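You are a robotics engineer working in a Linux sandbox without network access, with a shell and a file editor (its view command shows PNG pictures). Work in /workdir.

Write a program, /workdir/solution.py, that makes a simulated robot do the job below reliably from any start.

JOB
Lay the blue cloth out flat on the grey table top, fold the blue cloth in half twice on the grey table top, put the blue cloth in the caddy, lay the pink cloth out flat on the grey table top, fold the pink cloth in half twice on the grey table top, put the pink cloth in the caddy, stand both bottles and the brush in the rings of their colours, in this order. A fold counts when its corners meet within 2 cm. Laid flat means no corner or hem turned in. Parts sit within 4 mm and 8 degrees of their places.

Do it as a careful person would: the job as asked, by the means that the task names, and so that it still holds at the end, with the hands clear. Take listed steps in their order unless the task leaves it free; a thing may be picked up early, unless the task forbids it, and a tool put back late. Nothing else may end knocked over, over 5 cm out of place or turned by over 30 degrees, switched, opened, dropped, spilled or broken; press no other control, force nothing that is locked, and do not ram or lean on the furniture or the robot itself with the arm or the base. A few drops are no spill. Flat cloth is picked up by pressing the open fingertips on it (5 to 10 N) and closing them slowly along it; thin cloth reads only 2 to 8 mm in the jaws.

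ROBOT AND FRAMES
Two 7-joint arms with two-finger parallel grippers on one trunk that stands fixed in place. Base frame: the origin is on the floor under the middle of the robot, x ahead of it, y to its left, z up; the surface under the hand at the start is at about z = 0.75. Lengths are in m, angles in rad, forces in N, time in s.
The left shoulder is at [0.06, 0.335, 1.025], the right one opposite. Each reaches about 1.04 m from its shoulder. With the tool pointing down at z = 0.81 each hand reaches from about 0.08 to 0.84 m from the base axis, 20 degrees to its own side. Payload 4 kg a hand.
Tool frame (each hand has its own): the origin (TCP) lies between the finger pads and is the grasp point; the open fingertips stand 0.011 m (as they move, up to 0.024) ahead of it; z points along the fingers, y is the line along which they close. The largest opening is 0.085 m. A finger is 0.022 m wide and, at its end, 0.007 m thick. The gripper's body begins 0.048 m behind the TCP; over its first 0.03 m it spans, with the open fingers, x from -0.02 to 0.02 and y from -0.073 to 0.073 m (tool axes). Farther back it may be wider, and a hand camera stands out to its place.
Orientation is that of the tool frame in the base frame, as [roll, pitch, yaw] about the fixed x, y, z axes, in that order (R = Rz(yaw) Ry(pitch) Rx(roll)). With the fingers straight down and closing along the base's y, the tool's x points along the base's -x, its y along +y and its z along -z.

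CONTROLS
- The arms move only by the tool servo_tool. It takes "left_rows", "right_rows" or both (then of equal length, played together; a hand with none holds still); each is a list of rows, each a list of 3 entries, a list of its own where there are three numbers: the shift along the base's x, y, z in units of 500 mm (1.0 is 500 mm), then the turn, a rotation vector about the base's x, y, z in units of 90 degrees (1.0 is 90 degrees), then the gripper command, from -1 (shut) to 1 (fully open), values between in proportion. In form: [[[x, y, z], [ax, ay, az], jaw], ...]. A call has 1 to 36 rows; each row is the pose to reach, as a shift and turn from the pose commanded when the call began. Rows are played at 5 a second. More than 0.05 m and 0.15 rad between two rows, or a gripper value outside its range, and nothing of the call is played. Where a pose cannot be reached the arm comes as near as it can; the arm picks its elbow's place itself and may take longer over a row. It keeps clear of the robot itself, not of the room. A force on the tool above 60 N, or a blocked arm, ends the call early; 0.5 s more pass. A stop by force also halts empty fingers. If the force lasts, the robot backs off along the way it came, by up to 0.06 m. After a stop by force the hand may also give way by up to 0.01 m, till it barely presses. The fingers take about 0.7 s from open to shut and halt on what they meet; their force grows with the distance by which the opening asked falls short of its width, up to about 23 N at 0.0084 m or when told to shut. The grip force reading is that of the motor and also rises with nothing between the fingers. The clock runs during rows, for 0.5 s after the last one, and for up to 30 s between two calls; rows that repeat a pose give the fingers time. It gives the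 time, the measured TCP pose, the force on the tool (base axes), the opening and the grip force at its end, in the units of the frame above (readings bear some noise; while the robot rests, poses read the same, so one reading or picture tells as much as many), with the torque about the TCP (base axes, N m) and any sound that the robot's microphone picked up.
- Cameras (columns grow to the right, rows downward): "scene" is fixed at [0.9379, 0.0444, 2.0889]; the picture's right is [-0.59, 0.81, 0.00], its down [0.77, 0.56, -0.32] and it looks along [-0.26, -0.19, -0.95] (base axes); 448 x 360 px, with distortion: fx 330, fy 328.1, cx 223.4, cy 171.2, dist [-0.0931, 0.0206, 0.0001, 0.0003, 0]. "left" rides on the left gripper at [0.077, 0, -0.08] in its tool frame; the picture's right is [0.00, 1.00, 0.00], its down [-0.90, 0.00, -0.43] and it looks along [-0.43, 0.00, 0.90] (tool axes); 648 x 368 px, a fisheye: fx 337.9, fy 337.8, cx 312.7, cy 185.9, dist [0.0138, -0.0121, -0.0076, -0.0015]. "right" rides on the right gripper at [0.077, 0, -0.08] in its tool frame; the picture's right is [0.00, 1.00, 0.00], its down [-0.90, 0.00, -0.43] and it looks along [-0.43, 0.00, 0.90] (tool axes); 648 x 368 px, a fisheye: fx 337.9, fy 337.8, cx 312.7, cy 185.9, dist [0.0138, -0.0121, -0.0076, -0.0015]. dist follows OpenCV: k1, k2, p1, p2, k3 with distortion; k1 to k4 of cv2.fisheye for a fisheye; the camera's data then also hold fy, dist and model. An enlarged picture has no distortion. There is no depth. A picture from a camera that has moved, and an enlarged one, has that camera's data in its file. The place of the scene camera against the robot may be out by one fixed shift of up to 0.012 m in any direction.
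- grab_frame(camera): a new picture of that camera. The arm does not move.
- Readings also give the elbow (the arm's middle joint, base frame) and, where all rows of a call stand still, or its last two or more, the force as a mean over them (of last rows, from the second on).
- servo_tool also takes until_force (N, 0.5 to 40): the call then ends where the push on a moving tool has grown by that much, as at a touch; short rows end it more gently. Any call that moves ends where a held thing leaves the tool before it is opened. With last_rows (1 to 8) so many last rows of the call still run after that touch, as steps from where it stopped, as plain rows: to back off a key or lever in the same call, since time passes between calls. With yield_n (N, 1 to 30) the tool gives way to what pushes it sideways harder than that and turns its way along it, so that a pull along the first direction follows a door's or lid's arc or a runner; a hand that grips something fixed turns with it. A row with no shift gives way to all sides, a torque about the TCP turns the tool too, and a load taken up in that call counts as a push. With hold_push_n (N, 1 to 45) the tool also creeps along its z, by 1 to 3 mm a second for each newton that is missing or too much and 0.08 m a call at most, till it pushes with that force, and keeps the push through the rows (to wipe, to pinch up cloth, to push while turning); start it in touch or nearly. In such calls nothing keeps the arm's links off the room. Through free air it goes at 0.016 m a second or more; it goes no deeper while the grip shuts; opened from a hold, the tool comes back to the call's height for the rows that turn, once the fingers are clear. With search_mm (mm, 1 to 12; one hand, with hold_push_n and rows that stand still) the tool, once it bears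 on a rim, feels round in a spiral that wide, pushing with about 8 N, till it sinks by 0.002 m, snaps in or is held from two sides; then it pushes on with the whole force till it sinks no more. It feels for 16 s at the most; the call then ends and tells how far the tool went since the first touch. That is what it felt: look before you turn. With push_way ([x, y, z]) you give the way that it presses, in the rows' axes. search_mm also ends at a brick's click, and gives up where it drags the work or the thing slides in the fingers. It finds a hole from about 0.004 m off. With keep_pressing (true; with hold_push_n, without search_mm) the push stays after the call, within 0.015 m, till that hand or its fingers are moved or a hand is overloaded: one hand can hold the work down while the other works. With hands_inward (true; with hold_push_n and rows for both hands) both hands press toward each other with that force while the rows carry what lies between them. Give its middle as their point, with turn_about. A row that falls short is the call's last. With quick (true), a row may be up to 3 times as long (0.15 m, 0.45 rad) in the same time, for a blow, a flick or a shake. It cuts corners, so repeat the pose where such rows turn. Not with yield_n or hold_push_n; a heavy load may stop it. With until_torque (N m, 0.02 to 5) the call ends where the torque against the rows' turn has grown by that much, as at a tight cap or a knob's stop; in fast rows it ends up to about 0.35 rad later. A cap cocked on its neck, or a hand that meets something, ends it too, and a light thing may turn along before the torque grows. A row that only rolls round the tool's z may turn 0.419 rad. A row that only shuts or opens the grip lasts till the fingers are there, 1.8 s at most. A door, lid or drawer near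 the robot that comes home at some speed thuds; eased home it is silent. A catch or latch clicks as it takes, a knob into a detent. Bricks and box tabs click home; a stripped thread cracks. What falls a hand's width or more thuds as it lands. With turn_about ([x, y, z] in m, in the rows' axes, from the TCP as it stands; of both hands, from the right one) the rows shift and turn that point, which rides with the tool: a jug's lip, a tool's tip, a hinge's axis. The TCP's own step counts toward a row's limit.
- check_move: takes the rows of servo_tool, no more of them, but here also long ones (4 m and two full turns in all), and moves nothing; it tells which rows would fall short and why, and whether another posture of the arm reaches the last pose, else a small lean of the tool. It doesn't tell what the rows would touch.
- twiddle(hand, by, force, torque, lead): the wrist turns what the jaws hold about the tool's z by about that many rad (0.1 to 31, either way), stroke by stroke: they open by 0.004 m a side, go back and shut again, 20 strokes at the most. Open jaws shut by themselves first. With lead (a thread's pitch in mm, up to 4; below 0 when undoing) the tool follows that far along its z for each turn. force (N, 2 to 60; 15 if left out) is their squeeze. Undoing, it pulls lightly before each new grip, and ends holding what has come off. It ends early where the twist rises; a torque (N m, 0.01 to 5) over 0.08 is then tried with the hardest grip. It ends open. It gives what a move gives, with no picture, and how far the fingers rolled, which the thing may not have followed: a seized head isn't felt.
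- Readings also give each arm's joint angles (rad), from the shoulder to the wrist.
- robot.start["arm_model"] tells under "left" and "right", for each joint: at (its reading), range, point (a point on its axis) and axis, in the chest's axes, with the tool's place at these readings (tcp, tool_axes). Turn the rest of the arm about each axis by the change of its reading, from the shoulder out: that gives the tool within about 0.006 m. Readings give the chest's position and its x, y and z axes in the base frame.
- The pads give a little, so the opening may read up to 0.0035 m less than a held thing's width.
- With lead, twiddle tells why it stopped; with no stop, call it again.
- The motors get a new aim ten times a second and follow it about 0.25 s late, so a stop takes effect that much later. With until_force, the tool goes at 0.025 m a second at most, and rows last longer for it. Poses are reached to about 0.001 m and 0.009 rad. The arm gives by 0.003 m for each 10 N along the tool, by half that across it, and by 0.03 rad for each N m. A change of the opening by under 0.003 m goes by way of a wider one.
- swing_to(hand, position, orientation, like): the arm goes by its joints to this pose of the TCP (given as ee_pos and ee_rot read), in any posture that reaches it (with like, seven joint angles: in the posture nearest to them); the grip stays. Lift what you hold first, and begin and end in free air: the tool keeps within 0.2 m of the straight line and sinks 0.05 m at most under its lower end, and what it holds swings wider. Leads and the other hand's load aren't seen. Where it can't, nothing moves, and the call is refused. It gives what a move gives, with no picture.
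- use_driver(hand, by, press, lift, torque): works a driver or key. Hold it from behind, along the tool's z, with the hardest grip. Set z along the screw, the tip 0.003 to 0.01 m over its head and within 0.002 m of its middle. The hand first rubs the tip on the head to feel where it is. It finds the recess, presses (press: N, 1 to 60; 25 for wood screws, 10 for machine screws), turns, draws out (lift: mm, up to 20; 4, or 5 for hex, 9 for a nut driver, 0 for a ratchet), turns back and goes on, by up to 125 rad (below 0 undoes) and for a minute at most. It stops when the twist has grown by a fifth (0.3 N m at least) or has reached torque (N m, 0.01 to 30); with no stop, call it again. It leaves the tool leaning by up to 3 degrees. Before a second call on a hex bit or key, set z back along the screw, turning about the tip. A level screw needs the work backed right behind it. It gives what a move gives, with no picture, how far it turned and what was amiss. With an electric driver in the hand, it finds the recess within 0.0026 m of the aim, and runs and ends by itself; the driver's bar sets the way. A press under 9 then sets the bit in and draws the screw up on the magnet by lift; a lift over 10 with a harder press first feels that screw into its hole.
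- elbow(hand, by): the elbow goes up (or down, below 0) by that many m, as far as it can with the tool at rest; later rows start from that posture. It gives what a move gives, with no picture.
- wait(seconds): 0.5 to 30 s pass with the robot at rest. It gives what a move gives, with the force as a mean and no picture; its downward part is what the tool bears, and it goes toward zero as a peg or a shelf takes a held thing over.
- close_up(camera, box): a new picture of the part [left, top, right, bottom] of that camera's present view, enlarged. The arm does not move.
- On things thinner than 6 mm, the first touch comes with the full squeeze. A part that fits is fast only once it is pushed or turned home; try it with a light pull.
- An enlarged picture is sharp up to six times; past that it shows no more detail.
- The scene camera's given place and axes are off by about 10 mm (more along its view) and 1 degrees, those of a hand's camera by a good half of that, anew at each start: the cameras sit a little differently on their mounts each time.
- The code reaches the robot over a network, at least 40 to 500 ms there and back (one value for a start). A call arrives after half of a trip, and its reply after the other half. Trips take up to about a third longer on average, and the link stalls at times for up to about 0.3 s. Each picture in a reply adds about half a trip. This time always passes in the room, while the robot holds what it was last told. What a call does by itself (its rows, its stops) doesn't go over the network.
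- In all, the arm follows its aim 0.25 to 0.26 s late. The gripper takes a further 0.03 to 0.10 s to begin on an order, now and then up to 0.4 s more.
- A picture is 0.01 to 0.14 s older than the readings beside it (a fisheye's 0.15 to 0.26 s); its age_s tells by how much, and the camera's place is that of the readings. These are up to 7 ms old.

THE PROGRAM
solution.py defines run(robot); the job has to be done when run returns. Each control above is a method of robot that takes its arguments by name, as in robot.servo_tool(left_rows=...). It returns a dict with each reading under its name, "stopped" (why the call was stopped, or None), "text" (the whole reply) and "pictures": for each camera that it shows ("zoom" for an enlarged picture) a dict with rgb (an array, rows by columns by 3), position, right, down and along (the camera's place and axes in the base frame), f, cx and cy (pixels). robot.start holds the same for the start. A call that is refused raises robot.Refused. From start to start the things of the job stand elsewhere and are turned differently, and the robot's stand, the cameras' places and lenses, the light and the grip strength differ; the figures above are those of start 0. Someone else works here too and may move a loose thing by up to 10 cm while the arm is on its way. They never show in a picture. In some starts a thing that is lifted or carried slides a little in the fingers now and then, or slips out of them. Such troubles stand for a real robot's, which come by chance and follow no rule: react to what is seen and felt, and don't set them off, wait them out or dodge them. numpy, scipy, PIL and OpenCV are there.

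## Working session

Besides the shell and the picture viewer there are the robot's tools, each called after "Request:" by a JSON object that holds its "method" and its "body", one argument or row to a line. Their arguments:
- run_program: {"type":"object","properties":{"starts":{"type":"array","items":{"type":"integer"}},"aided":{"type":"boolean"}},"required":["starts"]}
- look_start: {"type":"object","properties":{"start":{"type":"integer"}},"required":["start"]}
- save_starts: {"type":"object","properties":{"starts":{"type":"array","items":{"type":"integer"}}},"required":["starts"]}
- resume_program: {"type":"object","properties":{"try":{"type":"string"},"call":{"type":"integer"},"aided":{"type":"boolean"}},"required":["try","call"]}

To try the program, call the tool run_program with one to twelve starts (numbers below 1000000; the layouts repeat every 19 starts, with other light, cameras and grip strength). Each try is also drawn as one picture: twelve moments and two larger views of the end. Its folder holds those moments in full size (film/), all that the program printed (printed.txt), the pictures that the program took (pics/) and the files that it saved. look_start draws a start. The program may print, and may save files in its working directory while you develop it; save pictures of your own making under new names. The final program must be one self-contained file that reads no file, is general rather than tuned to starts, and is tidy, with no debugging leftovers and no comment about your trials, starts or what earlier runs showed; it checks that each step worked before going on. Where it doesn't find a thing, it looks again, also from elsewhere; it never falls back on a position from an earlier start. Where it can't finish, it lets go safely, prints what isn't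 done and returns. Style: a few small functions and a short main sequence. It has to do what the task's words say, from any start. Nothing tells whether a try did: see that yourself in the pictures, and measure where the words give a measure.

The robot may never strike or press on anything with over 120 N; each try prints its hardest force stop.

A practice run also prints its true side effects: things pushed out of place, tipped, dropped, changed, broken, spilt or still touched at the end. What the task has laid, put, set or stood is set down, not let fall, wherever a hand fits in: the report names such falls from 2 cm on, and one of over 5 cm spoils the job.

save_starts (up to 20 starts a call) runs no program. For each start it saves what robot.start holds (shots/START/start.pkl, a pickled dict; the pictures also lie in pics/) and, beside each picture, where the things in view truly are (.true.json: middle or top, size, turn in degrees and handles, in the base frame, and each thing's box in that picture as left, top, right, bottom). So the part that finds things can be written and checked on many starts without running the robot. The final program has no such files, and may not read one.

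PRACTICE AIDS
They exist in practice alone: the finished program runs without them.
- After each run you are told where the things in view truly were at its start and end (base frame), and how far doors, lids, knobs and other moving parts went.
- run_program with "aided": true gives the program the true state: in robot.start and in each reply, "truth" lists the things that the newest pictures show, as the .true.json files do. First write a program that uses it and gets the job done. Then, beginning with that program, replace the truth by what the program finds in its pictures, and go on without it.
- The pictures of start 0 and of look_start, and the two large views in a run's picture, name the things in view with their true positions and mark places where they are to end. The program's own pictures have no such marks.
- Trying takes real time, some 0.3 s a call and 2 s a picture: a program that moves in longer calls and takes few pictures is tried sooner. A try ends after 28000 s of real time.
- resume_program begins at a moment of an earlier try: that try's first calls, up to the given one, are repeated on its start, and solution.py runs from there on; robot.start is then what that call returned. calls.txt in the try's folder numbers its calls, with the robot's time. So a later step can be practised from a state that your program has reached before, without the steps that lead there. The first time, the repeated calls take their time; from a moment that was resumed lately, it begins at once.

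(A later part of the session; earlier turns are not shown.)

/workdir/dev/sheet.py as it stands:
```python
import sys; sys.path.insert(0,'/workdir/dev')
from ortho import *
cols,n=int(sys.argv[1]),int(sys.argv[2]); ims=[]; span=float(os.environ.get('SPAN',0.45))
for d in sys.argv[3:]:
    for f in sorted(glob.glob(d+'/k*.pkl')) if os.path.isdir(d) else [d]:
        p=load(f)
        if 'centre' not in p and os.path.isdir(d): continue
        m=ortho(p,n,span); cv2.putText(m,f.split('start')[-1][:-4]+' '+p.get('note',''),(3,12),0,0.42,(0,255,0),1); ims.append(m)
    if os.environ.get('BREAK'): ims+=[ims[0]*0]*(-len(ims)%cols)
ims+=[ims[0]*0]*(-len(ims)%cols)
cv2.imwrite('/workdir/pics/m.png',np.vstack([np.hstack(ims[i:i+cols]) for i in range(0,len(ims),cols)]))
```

Request:
{"method": "run_program", "body": {
  "starts": [2,9,16,11,5,14],
  "aided": true
}}

```text
start 2: the program ran to its end; ended at 284 s after 140 calls; force stops 0; side effects: none; picture: runs/043_start2/film.png
truly, at the start (base frame, m): blue cloth middle [0.361, 0.48, 0.768], its own corners [[0.378, 0.494, 0.751], [0.392, 0.423, 0.761], [0.373, 0.483, 0.801], [0.404, 0.559, 0.751]], 27% lying open; grey table top top [0.65, 0.1, 0.75], turned 90.0 degrees; caddy top [0.472, -0.165, 0.754], turned -90.0 degrees; pink cloth middle [0.599, 0.326, 0.767], its own corners [[0.555, 0.405, 0.751], [0.559, 0.308, 0.751], [0.698, 0.228, 0.751], [0.672, 0.368, 0.757]], 28% lying open; spray bottle middle [0.287, -0.34, 0.81], turned -95.0 degrees; polish bottle middle [0.52, -0.365, 0.795], turned 34.0 degrees; dusting brush middle [0.481, -0.429, 0.798], turned 127.0 degrees; panel caddy middle [0.472, -0.188, 0.77], turned -90.0 degrees
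truly, at the end (base frame, m): blue cloth middle [0.437, 0.122, 0.757], its own corners [[0.362, 0.238, 0.754], [0.48, 0.017, 0.755], [0.367, 0.025, 0.761], [0.368, 0.235, 0.763]], 44% lying open; grey table top top [0.65, 0.1, 0.75], turned 90.0 degrees; caddy top [0.472, -0.165, 0.754], turned -90.0 degrees; pink cloth middle [0.576, 0.53, 0.76], its own corners [[0.616, 0.537, 0.751], [0.698, 0.563, 0.751], [0.452, 0.56, 0.779], [0.572, 0.571, 0.768]], 30% lying open; spray bottle middle [0.287, -0.34, 0.81], turned -95.0 degrees; polish bottle middle [0.52, -0.365, 0.795], turned 34.0 degrees; dusting brush middle [0.481, -0.429, 0.798], turned 127.0 degrees

start 9: the program ran to its end; ended at 476 s after 178 calls; force stops 0; side effects: none; picture: runs/043_start9/film.png
truly, at the start (base frame, m): blue cloth middle [0.477, 0.29, 0.768], its own corners [[0.486, 0.304, 0.751], [0.509, 0.229, 0.756], [0.486, 0.31, 0.782], [0.515, 0.418, 0.751]], 31% lying open; grey table top top [0.75, -0.05, 0.75], turned 90.0 degrees; caddy top [0.572, -0.315, 0.754], turned -90.0 degrees; pink cloth middle [0.727, 0.277, 0.767], its own corners [[0.65, 0.295, 0.751], [0.702, 0.241, 0.751], [0.854, 0.24, 0.751], [0.782, 0.353, 0.754]], 30% lying open; spray bottle middle [0.512, -0.562, 0.81], turned 56.0 degrees; polish bottle middle [0.412, -0.576, 0.795], turned -147.0 degrees; dusting brush middle [0.664, -0.53, 0.798], turned -167.0 degrees
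truly, at the end (base frame, m): blue cloth middle [0.465, -0.007, 0.752], its own corners [[0.418, 0.131, 0.751], [0.394, -0.131, 0.751], [0.392, -0.129, 0.758], [0.411, 0.121, 0.765]], 49% lying open; grey table top top [0.75, -0.05, 0.75], turned 90.0 degrees; caddy top [0.572, -0.315, 0.754], turned -90.0 degrees; pink cloth middle [0.697, 0.359, 0.762], its own corners [[0.711, 0.364, 0.775], [0.604, 0.412, 0.752], [0.703, 0.433, 0.751], [0.711, 0.335, 0.751]], 33% lying open; spray bottle middle [0.512, -0.562, 0.81], turned 56.0 degrees; polish bottle middle [0.412, -0.576, 0.795], turned -147.0 degrees; dusting brush middle [0.664, -0.53, 0.798], turned -167.0 degrees

start 16: the program ran to its end; ended at 217 s after 109 calls; force stops 0; side effects: none; picture: runs/043_start16/film.png
truly, at the start (base frame, m): blue cloth middle [0.509, 0.434, 0.771], its own corners [[0.515, 0.445, 0.751], [0.514, 0.364, 0.754], [0.488, 0.458, 0.79], [0.587, 0.515, 0.751]], 27% lying open; grey table top top [0.8, 0.1, 0.75], turned 90.0 degrees; caddy top [0.622, -0.165, 0.754], turned -90.0 degrees; pink cloth middle [0.743, 0.467, 0.765], its own corners [[0.669, 0.495, 0.751], [0.732, 0.446, 0.751], [0.868, 0.435, 0.751], [0.806, 0.519, 0.753]], 26% lying open; spray bottle middle [0.497, -0.365, 0.81], turned -149.0 degrees; polish bottle middle [0.756, -0.383, 0.795], turned 154.0 degrees; dusting brush middle [0.596, -0.387, 0.798], turned 62.0 degrees; panel caddy middle [0.622, -0.188, 0.77], turned -90.0 degrees
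truly, at the end (base frame, m): blue cloth middle [0.516, 0.12, 0.753], its own corners [[0.458, -0.012, 0.755], [0.459, -0.014, 0.755], [0.446, 0.247, 0.76], [0.453, 0.252, 0.759]], 51% lying open; grey table top top [0.8, 0.1, 0.75], turned 90.0 degrees; caddy top [0.622, -0.165, 0.754], turned -90.0 degrees; pink cloth middle [0.743, 0.467, 0.765], its own corners [[0.669, 0.495, 0.751], [0.732, 0.446, 0.751], [0.868, 0.435, 0.751], [0.806, 0.519, 0.753]], 26% lying open; spray bottle middle [0.497, -0.365, 0.81], turned -149.0 degrees; polish bottle middle [0.756, -0.383, 0.795], turned 154.0 degrees; dusting brush middle [0.596, -0.387, 0.798], turned 62.0 degrees

start 11: the program ran to its end; ended at 380 s after 170 calls; force stops 0; side effects: none; picture: runs/043_start11/film.png
truly, at the start (base frame, m): blue cloth middle [0.436, 0.144, 0.766], its own corners [[0.45, 0.117, 0.751], [0.409, 0.06, 0.751], [0.415, 0.149, 0.78], [0.508, 0.253, 0.751]], 31% lying open; grey table top top [0.7, -0.1, 0.75], turned 90.0 degrees; caddy top [0.522, -0.365, 0.754], turned -90.0 degrees; pink cloth middle [0.685, 0.169, 0.765], its own corners [[0.606, 0.187, 0.751], [0.673, 0.145, 0.751], [0.807, 0.158, 0.751], [0.749, 0.232, 0.756]], 26% lying open; spray bottle middle [0.375, -0.606, 0.81], turned 175.0 degrees; polish bottle middle [0.55, -0.559, 0.795], turned 77.0 degrees; dusting brush middle [0.482, -0.604, 0.798], turned -145.0 degrees
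truly, at the end (base frame, m): blue cloth middle [0.519, -0.082, 0.755], its own corners [[0.548, -0.222, 0.759], [0.576, -0.176, 0.751], [0.398, 0.004, 0.751], [0.401, -0.026, 0.752]], 48% lying open; grey table top top [0.7, -0.1, 0.75], turned 90.0 degrees; caddy top [0.522, -0.366, 0.754], turned -90.0 degrees; pink cloth middle [0.671, 0.314, 0.763], its own corners [[0.737, 0.346, 0.751], [0.69, 0.287, 0.751], [0.598, 0.388, 0.751], [0.635, 0.352, 0.75]], 29% lying open; spray bottle middle [0.375, -0.606, 0.81], turned 175.0 degrees; polish bottle middle [0.55, -0.559, 0.795], turned 77.0 degrees; dusting brush middle [0.482, -0.604, 0.798], turned -145.0 degrees; panel caddy middle [0.522, -0.39, 0.77], turned -90.0 degrees

start 5: the program ran to its end; ended at 345 s after 164 calls; force stops 0; side effects: none; picture: runs/043_start5/film.png
truly, at the start (base frame, m): blue cloth middle [0.425, 0.339, 0.772], its own corners [[0.422, 0.344, 0.751], [0.38, 0.241, 0.751], [0.364, 0.308, 0.775], [0.488, 0.398, 0.751]], 26% lying open; grey table top top [0.7, 0.05, 0.75], turned 90.0 degrees; caddy top [0.522, -0.215, 0.754], turned -90.0 degrees; pink cloth middle [0.648, 0.31, 0.765], its own corners [[0.597, 0.372, 0.751], [0.613, 0.289, 0.751], [0.729, 0.2, 0.751], [0.736, 0.335, 0.757]], 29% lying open; spray bottle middle [0.369, -0.431, 0.81], turned 168.0 degrees; polish bottle middle [0.559, -0.424, 0.795], turned 92.0 degrees; dusting brush middle [0.443, -0.436, 0.798], turned -8.0 degrees; panel caddy middle [0.522, -0.238, 0.77], turned -90.0 degrees
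truly, at the end (base frame, m): blue cloth middle [0.609, -0.179, 0.769], its own corners [[0.578, -0.132, 0.755], [0.629, -0.087, 0.758], [0.611, -0.083, 0.778], [0.547, -0.152, 0.755]], 29% lying open; grey table top top [0.7, 0.05, 0.75], turned 90.0 degrees; caddy top [0.522, -0.215, 0.754], turned -90.0 degrees; pink cloth middle [0.676, 0.503, 0.766], its own corners [[0.61, 0.487, 0.751], [0.682, 0.557, 0.751], [0.735, 0.491, 0.75], [0.712, 0.427, 0.754]], 23% lying open; spray bottle middle [0.369, -0.431, 0.81], turned 168.0 degrees; polish bottle middle [0.559, -0.424, 0.795], turned 92.0 degrees; dusting brush middle [0.443, -0.436, 0.798], turned -8.0 degrees; panel caddy middle [0.522, -0.238, 0.77], turned -90.0 degrees

start 14: the program ran to its end; ended at 382 s after 180 calls; force stops 0; side effects: none; picture: runs/043_start14/film.png
truly, at the start (base frame, m): blue cloth middle [0.448, 0.39, 0.767], its own corners [[0.469, 0.42, 0.75], [0.461, 0.337, 0.761], [0.494, 0.379, 0.771], [0.503, 0.508, 0.751]], 30% lying open; grey table top top [0.75, 0.05, 0.75], turned 90.0 degrees; caddy top [0.572, -0.215, 0.754], turned -90.0 degrees; pink cloth middle [0.718, 0.288, 0.767], its own corners [[0.655, 0.356, 0.751], [0.69, 0.27, 0.751], [0.825, 0.217, 0.751], [0.811, 0.322, 0.754]], 24% lying open; spray bottle middle [0.409, -0.465, 0.81], turned 55.0 degrees; polish bottle middle [0.475, -0.488, 0.795], turned -49.0 degrees; dusting brush middle [0.533, -0.412, 0.798], turned 164.0 degrees; panel caddy middle [0.572, -0.238, 0.77], turned -90.0 degrees
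truly, at the end (base frame, m): blue cloth middle [0.647, -0.209, 0.762], its own corners [[0.615, -0.177, 0.8], [0.601, -0.155, 0.765], [0.574, -0.145, 0.756], [0.62, -0.143, 0.755]], 25% lying open; grey table top top [0.75, 0.05, 0.75], turned 90.0 degrees; caddy top [0.572, -0.215, 0.754], turned -90.0 degrees; pink cloth middle [0.697, 0.462, 0.759], its own corners [[0.774, 0.475, 0.754], [0.613, 0.503, 0.781], [0.716, 0.472, 0.754], [0.758, 0.458, 0.751]], 37% lying open; spray bottle middle [0.409, -0.465, 0.81], turned 55.0 degrees; polish bottle middle [0.475, -0.488, 0.795], turned -49.0 degrees; dusting brush middle [0.533, -0.412, 0.798], turned 164.0 degrees; panel caddy middle [0.572, -0.238, 0.77], turned -90.0 degrees
```

```bash
cd /workdir; python3 dev/brief.py; BREAK=1 python3 dev/sheet.py 8 195 runs/043*
```

```text
043_start11 
  pink t=17 4#12:27 w8.2 
  blue t=41 6#24:30 w2.3 7#34:45 18#67:44 w1.7,2.0 20#81:45 w2.0,2.2 21#92:71 w1.8,2.2 22#103:91{89 z21} w2.3,2.0 23#114:100{97 z16} w2.0,2.2 24#125:100{97 z12} w2.3,2.0 25#136:100{98 z15} !#137 travel l m107  Sr 26#141:100{98 z15} w1.8,2.2 27#150:52{F1 11,22} w1.5,1.8 (b 883) w1.7 (b 1595) w1.8 (b 2472) !#164 travel r m135 : the arm was blocked (hand  !#164 travel l m240 : the arm was blocked (hand  Sl 32#170:49
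043_start14 
  pink t=14 4#12:27 w1.9 
  blue t=38 6#24:33 w1.9 7#34:40 18#67:40 w1.8,1.8 19#78:72 w0.0,10.3 20#89:46 w2.1,7.2 22#103:58 w2.2,1.9 23#114:99{97 z14} w2.1,2.1 24#125:90 w2.1,1.9 25#136:98{97 z15} Sr w33.7 26#144:97{95 z14} w1.5,1.5 27#153:46{F1 45,20} w1.8,1.9 (b 1211) w3.8 (b 0) !#164 lay_over l m53  !#164 lay_over r m47  Sl 31#170:25{F2 47/34} w2.4 32#180:25{F2 68/52}
043_start16 
  blue t=14 4#12:29 w2.0 5#22:42 16#55:43 w2.0,2.4 17#66:48 w2.1,2.5 18#77:74 w2.0,2.1 19#88:100{97 z14} Sr w34.0 20#96:99{95 z14} w1.4,1.2 21#105:51{F1 2,9} !#106 travel l m113  !#106 travel r m110  22#109:51{F1 2,9}
043_start2 
  pink t=13 4#12:31 w2.3 
  blue t=42 6#24:29 w2.4 8#37:45 19#70:45 w2.0,8.4 20#81:80 w1.4,1.7 21#92:99{96 z22} w8.7,1.8 22#103:100{98 z13} Sr w33.9 23#111:100{96 z13} w1.9,1.4 24#120:51{F1 2,12} w1.9,1.7 (b 1535) w1.2 (b 1630) w2.1 (b 521) !#134 travel r m121 : the arm was blocked (hand  !#134 travel l m247 : the arm was blocked (hand  Sl !#138 travel r m60  29#140:44
043_start5 
  pink t=15 4#12:31 w1.7 
  blue t=46 8#28:27 w1.7 9#38:46 20#71:47 w2.2,2.0 21#83:99{97 z14} w2.2,2.1 22#94:100{97 z23} w1.9,2.5 23#105:100{98 z15} w1.8,2.1 24#116:100{97 z17} Sr w33.7 25#124:98{95 z17} w1.5,1.8 26#133:51{F1 19,9} w1.5,1.7 (b 963) w2.3 (b 1653) w2.5 (b 0) !#148 lay_over l m46  the arm was blocked (upper  !#148 lay_over r m39  the arm was blocked (upper  !#150 second_fold l m39 the arm was blocked (upper a !#150 second_fold r m34 the arm was blocked (upper a Sl 31#154:27{F2 27/26} w8.6 32#164:31{F1 27,37}
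043_start9 
  pink t=19 4#12:31 w2.3 
  blue t=51 6#24:31 w1.9 7#34:50 18#67:50 w1.6,2.8 19#78:67 w1.5,1.8 20#89:99{96 z23} w2.1,1.9 21#100:98{95 z22} w1.3,2.0 22#111:100{98 z13} w1.9,1.5 23#122:100{99 z24} w1.9,0.0 24#133:59 w8.4,1.3 26#147:51 w1.9,2.6 27#158:98{96 z13} w34.1 28#165:98{95 z13} w2.5,1.8 29#174:50{F1 8,19} !#175 travel l m104  !#175 travel r m103  30#178:50{F1 8,19}
```

View /workdir/pics/m.png

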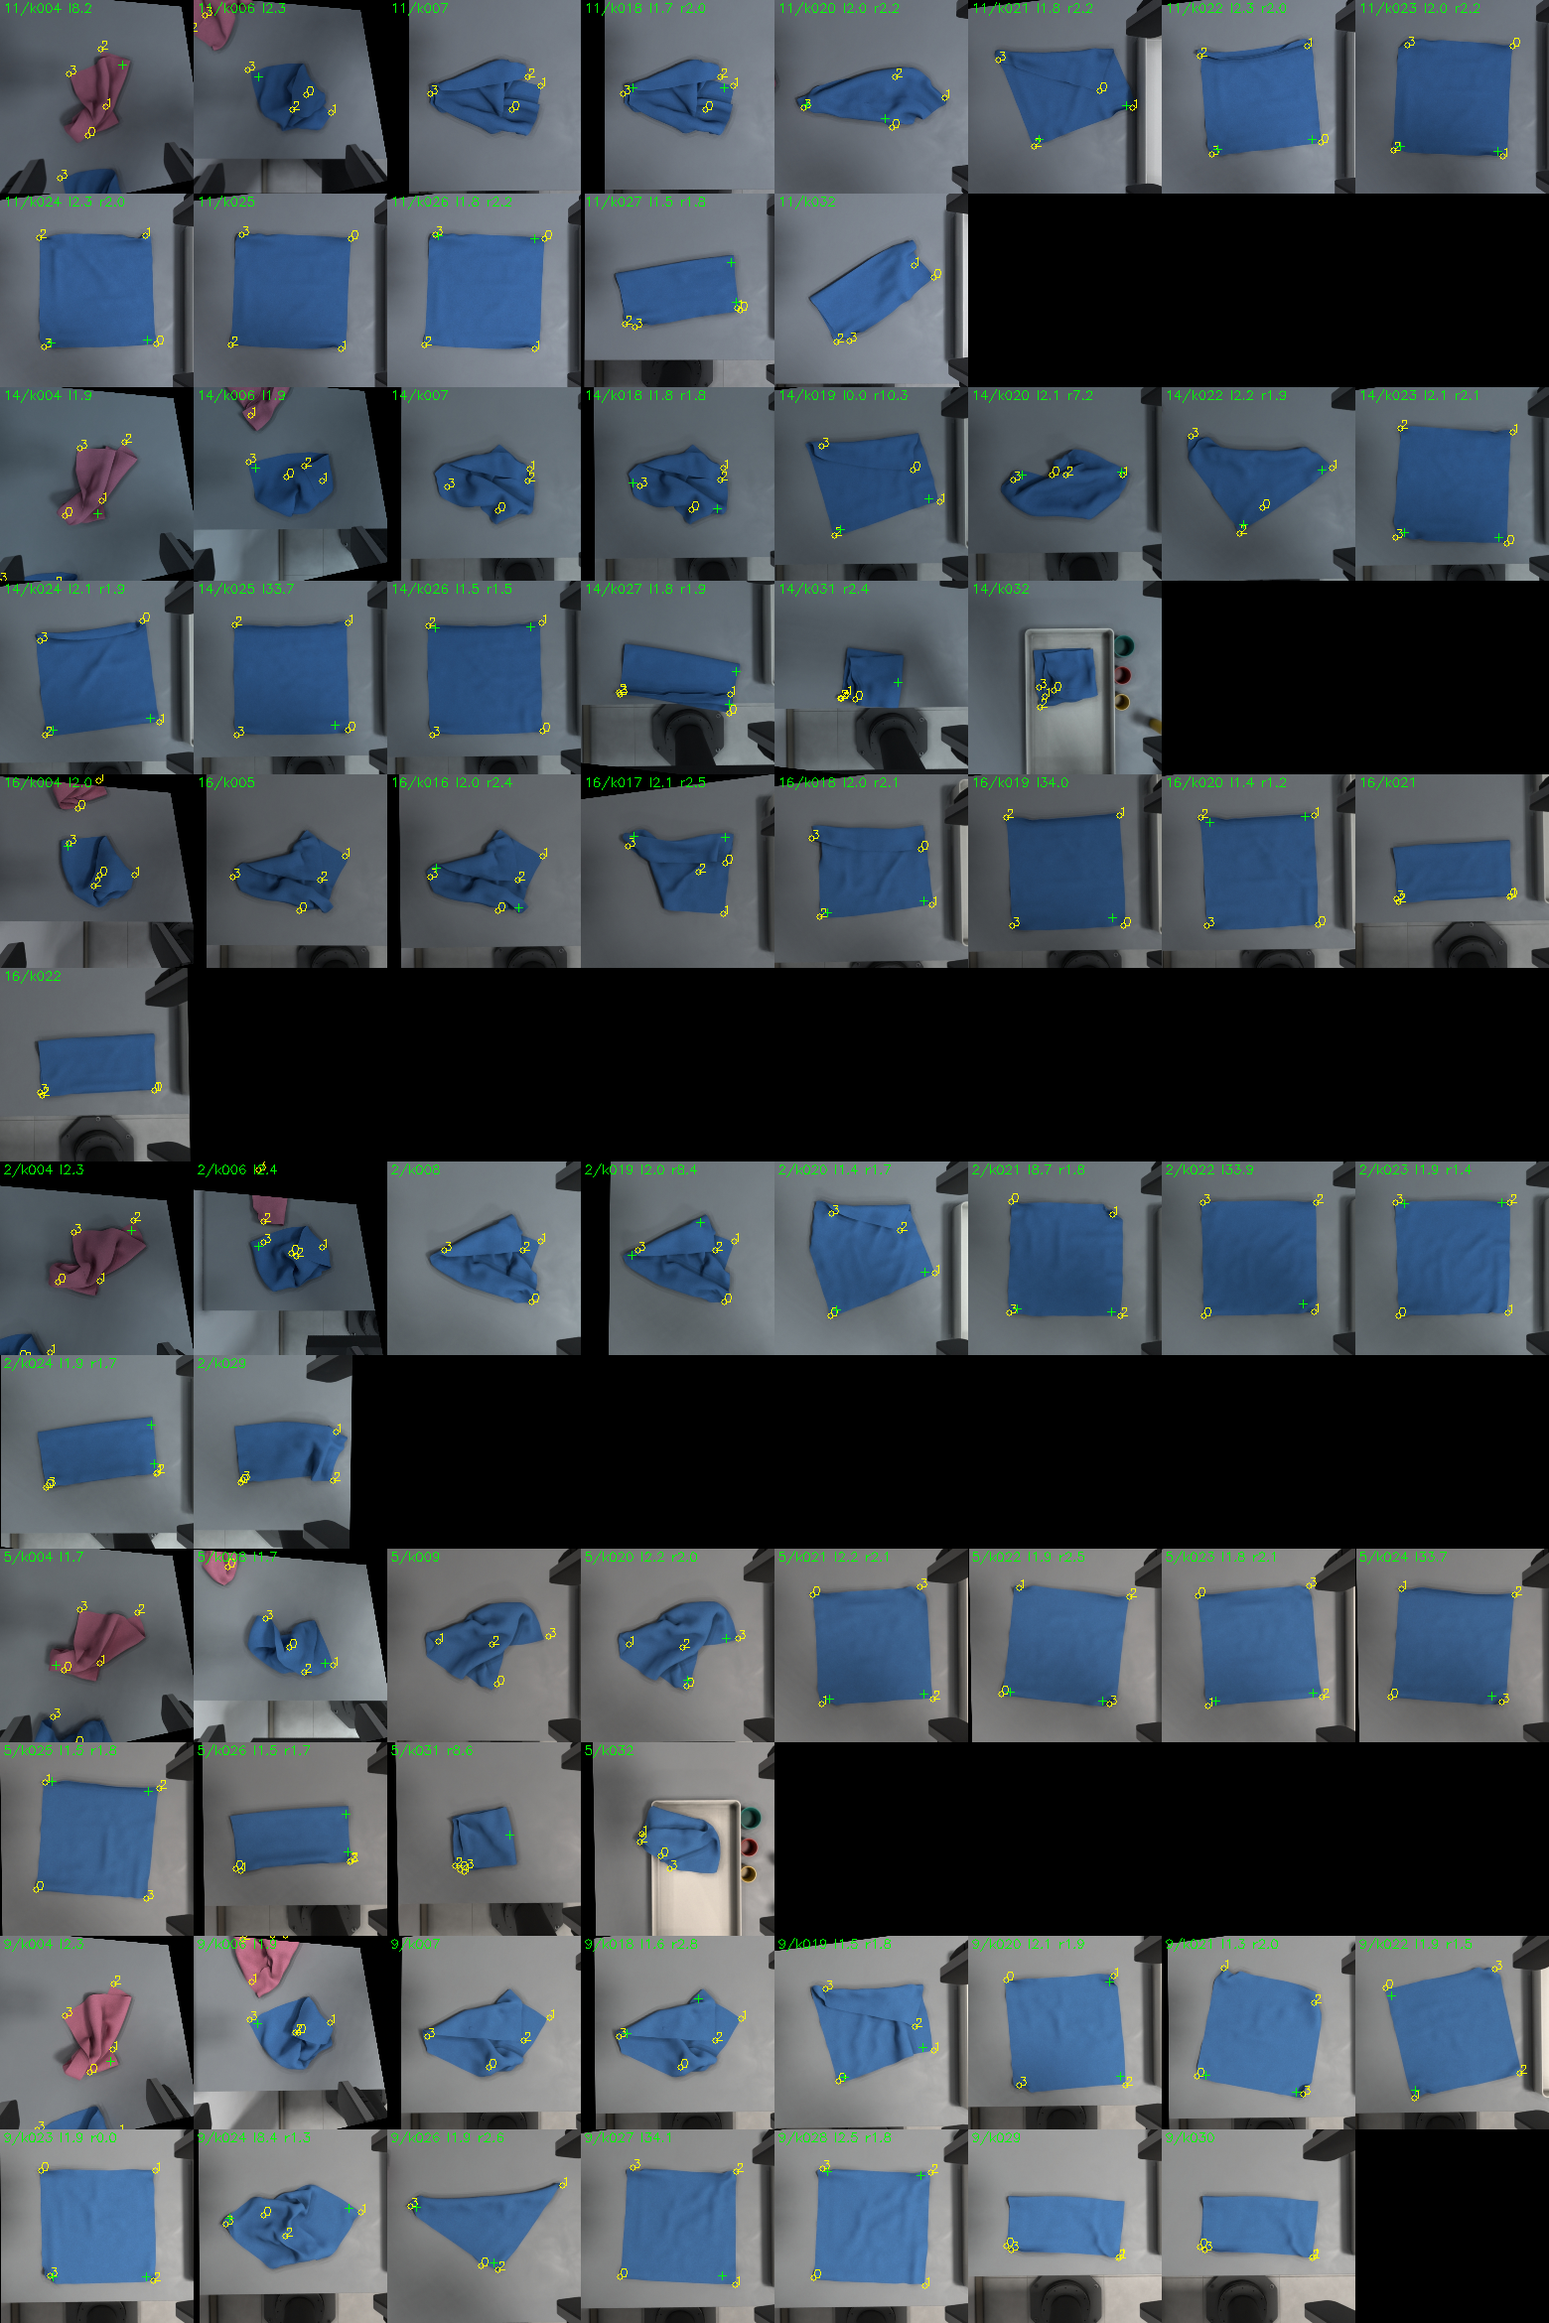

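```bash
cd /workdir; ls dev; wc -l dev/*.py; cat dev/a_core.py
```

```text
a_core.py
all.py
b_see.py
brief.py
c_cloth.py
d_fold.py
debug.py
e_parts.py
f_stand.py
last.sh
mk.sh
mont.py
old
ortho.py
parts.sh
raw.py
sheet.py
show.sh
sub.py
v.sh
x.py
x_blue.py
x_parts.py
y.py
z.py
  198 dev/a_core.py
   12 dev/all.py
  104 dev/b_see.py
   23 dev/brief.py
  308 dev/c_cloth.py
  133 dev/d_fold.py
   74 dev/debug.py
   89 dev/e_parts.py
  162 dev/f_stand.py
   13 dev/mont.py
   27 dev/ortho.py
   13 dev/raw.py
   11 dev/sheet.py
   14 dev/sub.py
   13 dev/x.py
   13 dev/x_blue.py
   14 dev/x_parts.py
   46 dev/y.py
   21 dev/z.py
 1288 total
"""Flattens, folds and stows two cloths, then stands two bottles and a brush in their rings.

A pose is [x, y, z of the shut fingertips, yaw, tip toward x, tip toward y, opening], its angles in degrees.
"""
import itertools
from collections import namedtuple

import cv2
import numpy as np
from scipy.ndimage import gaussian_filter1d, minimum_filter1d
from scipy.optimize import least_squares, minimize
from scipy.spatial.transform import Rotation

TABLE = 0.75
OPEN = 0.085
HANDS = ("left", "right")
SIDE = {"left": 1, "right": -1}
OTHER = {"left": "right", "right": "left"}
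SHOULDER = {hand: np.array([0.06, 0.335 * SIDE[hand], 1.025]) for hand in HANDS}
ARM_LENGTH, HAND_LENGTH, FINGERTIP = 0.715, 0.334, 0.024
X, Y, Z = np.eye(3)
# Side offset and yaw of a resting hand. A high yaw keeps the left elbow in, clear of the wall.
REST = {"left": (0.23, 250), "right": (-0.3, -150)}
BRISK = dict(speed=0.35, spin=16, quick=True)


class Unfinished(Exception):
    """A step of the job could not be done."""


# ---------------------------------------------------------------- geometry

def norm(v):
    return np.linalg.norm(v, axis=-1)


def unit(v):
    return np.asarray(v, float) / (norm(v)[..., None] + 1e-12)


def across(v):
    return np.array([-v[1], v[0]])


def heading(degrees):
    return np.array([np.cos(np.radians(degrees)), np.sin(np.radians(degrees))])


def bearing(v):
    return np.degrees(np.arctan2(v[1], v[0]))


def nearest(angle, to, period=360):
    return to + (angle - to + period / 2) % period - period / 2


def at(xy, height):
    return np.array([xy[0], xy[1], TABLE + height])


def attitude(yaw, tip_x=0.0, tip_y=0.0):
    """Fingers down, then tipped; at yaw 0 they close along y and the camera is on the robot's side."""
    return (Rotation.from_rotvec([tip_y, -tip_x, 0], degrees=True)
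            * Rotation.from_euler("ZY", [yaw, 180], degrees=True))


def make_pose(xy, height, yaw, tip=(0, 0), opening=0.0):
    return np.array([*at(xy, height), yaw, *tip, opening])


def changed(pose, shift=(0, 0), rise=0.0, tip=(0, 0), opening=None):
    return pose + [*shift, rise, 0, *tip, 0 if opening is None else opening - pose[6]]


def outward(hand, xy):
    return unit(np.asarray(xy[:2]) - SHOULDER[hand][:2])


def behind(pose, distance):
    return pose[:3] - distance * attitude(*pose[3:6]).apply(Z)


def stretch(hand, pose):
    return norm(behind(pose, HAND_LENGTH) - SHOULDER[hand])


def in_reach(hand, pose):
    return stretch(hand, pose) < ARM_LENGTH


def reaching(hand, pose):
    """The pose with the fingers tipped away from the shoulder as far as it takes to reach it."""
    poses = [changed(pose, tip=tip * outward(hand, pose)) for tip in range(0, 70, 3)]
    return next((pose for pose in poses if in_reach(hand, pose)), poses[-1])


def wrist_allows(hand, xy, yaw):
    return -2 < (yaw - bearing(outward(hand, xy))) * SIDE[hand] < 325


# ---------------------------------------------------------------- the robot

class Rig:
    """The robot, with the commanded pose of each hand and the measured error of each camera mount."""

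    def __init__(self, robot):
        self.robot, self.reply = robot, robot.start
        self.pose, self.mount = {}, {}
        self.between = self.reply["left_ee_pos"][1] - REST["left"][0]
        for hand in HANDS:
            yaw = SIDE[hand] * (160 - np.degrees(self.reply[hand + "_joint angles"][6]))
            self.read_pose(hand, yaw, min(OPEN, self.width(hand)))

    def width(self, hand):
        return self.reply[hand + "_width"]

    def measured(self, hand):
        turn = Rotation.from_euler("xyz", self.reply[hand + "_ee_rot"])
        return self.reply[hand + "_ee_pos"] + FINGERTIP * turn.apply(Z), turn

    def read_pose(self, hand, near_yaw, opening):
        place, turn = self.measured(hand)
        fingers = turn.apply(Z)
        tip = unit(fingers[:2]) * np.degrees(np.arccos(np.clip(-fingers[2], -1, 1)))
        yaw = bearing((attitude(0) * attitude(0, *tip).inv() * turn).apply(-X))
        self.pose[hand] = np.array([*place, nearest(yaw, near_yaw), *tip, opening])

    def miss(self, hand, pose):
        """How far the hand is from a pose, a turn counted over a lever of 0.13 m."""
        place, turn = self.measured(hand)
        return max(norm(place - pose[:3]), 0.13 * (turn * attitude(*pose[3:6]).inv()).magnitude())

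    def rows(self, paths):
        def row(start, pose):
            turn = (attitude(*pose[3:6]) * attitude(*start[3:6]).inv()).as_rotvec()
            shift, jaw = behind(pose, FINGERTIP) - behind(start, FINGERTIP), np.clip(2 * pose[6] / OPEN - 1, -1, 1)
            return [(shift / 0.5).tolist(), (turn / (np.pi / 2)).tolist(), float(jaw)]
        return {hand + "_rows": [row(self.pose[hand], pose) for pose in path] for hand, path in paths.items()}

    def sampled(self, paths, speed, spin):
        paths = {hand: np.vstack([self.pose[hand], *path]) for hand, path in paths.items()}
        legs = np.array([np.diff(path, axis=0) for path in paths.values()])
        counts = np.maximum(norm(legs[..., :3]) * 5 / speed, norm(legs[..., 3:6]) / spin).max(axis=0)
        knots = np.r_[0, np.cumsum(np.maximum(1, np.ceil(counts)))]
        return {hand: np.array([np.interp(np.arange(1, knots[-1] + 1), knots, c) for c in path.T]).T
                for hand, path in paths.items()}

    def move(self, paths, speed=0.22, spin=7, **options):
        """Takes one hand or both through their lists of poses; tells whether they arrived."""
        paths = self.sampled(paths, speed, spin)
        for first in range(0, max(map(len, paths.values())), 36):
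            part = {hand: path[first:first + 36] for hand, path in paths.items()}
            self.reply = self.robot.servo_tool(**self.rows(part), **options)
            for hand, path in part.items():
                self.pose[hand] = path[-1]
                settled = speed <= 0.1 or f"{hand} hand" in self.reply["text"]
                if self.reply["stopped"] or self.miss(hand, path[-1]) > (0.0018 if settled else 0.008):
                    self.read_pose(hand, path[-1, 3], path[-1, 6])
            if self.reply["stopped"]:
                return False
        return all(self.miss(hand, path[-1]) < 0.012 for hand, path in paths.items())

    def wait(self, seconds):
        self.reply = self.robot.wait(seconds=seconds)

    def picture(self, camera, box=None):
        reply = self.robot.close_up(camera=camera, box=box) if box else self.robot.grab_frame(camera=camera)
        return remounted(reply["pictures"]["zoom" if box else camera], self.mount.get(camera, np.zeros(6)))


def rest_pose(rig, hand):
    return make_pose((0.52, rig.between + REST[hand][0]), 0.26, REST[hand][1], opening=OPEN)


def travel(rig, goals, height=0.12):
    """Takes hands up, over and down to their goals, and a hand with none to rest; tells whether they arrived."""
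    resting = [h for h in HANDS if h not in goals and rig.miss(h, rest_pose(rig, h)) > 0.02]
    ends = {h: goals.get(h, rest_pose(rig, h)) for h in HANDS}

    def above(hand, poses):
        pose, gap = poses[hand], (poses[hand] - poses[OTHER[hand]])[:2]
        return reaching(hand, changed(pose, unit(gap) * max(0, 0.2 - norm(gap)) / 2, max(0, TABLE + height - pose[2])))
    paths = {h: [above(h, rig.pose), above(h, ends), ends[h]] for h in [*goals, *resting]}
    if paths:
        rig.move(paths, **BRISK)
    for hand in resting:
        straighten(rig, hand)
    return all(rig.miss(hand, goal) < 0.012 for hand, goal in goals.items())


def straighten(rig, hand):
    """Swings a resting arm back to a plain posture if its elbow has wandered."""
    pose, joints = rest_pose(rig, hand), rig.reply[hand + "_joint angles"]
    if rig.miss(hand, pose) > 0.02 or joints[1] < 0.1 or not -0.6 < joints[2] < 1.4:
        rig.reply = rig.robot.swing_to(hand=hand, position=behind(pose, FINGERTIP).tolist(),
                                       orientation=attitude(*pose[3:6]).as_euler("xyz").tolist(),
                                       like=[0.3, 0.4, 0.1, 1.4, 0, 1.35, float(np.radians(160 - abs(pose[3])))])
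        rig.read_pose(hand, pose[3], rig.pose[hand][6])
```

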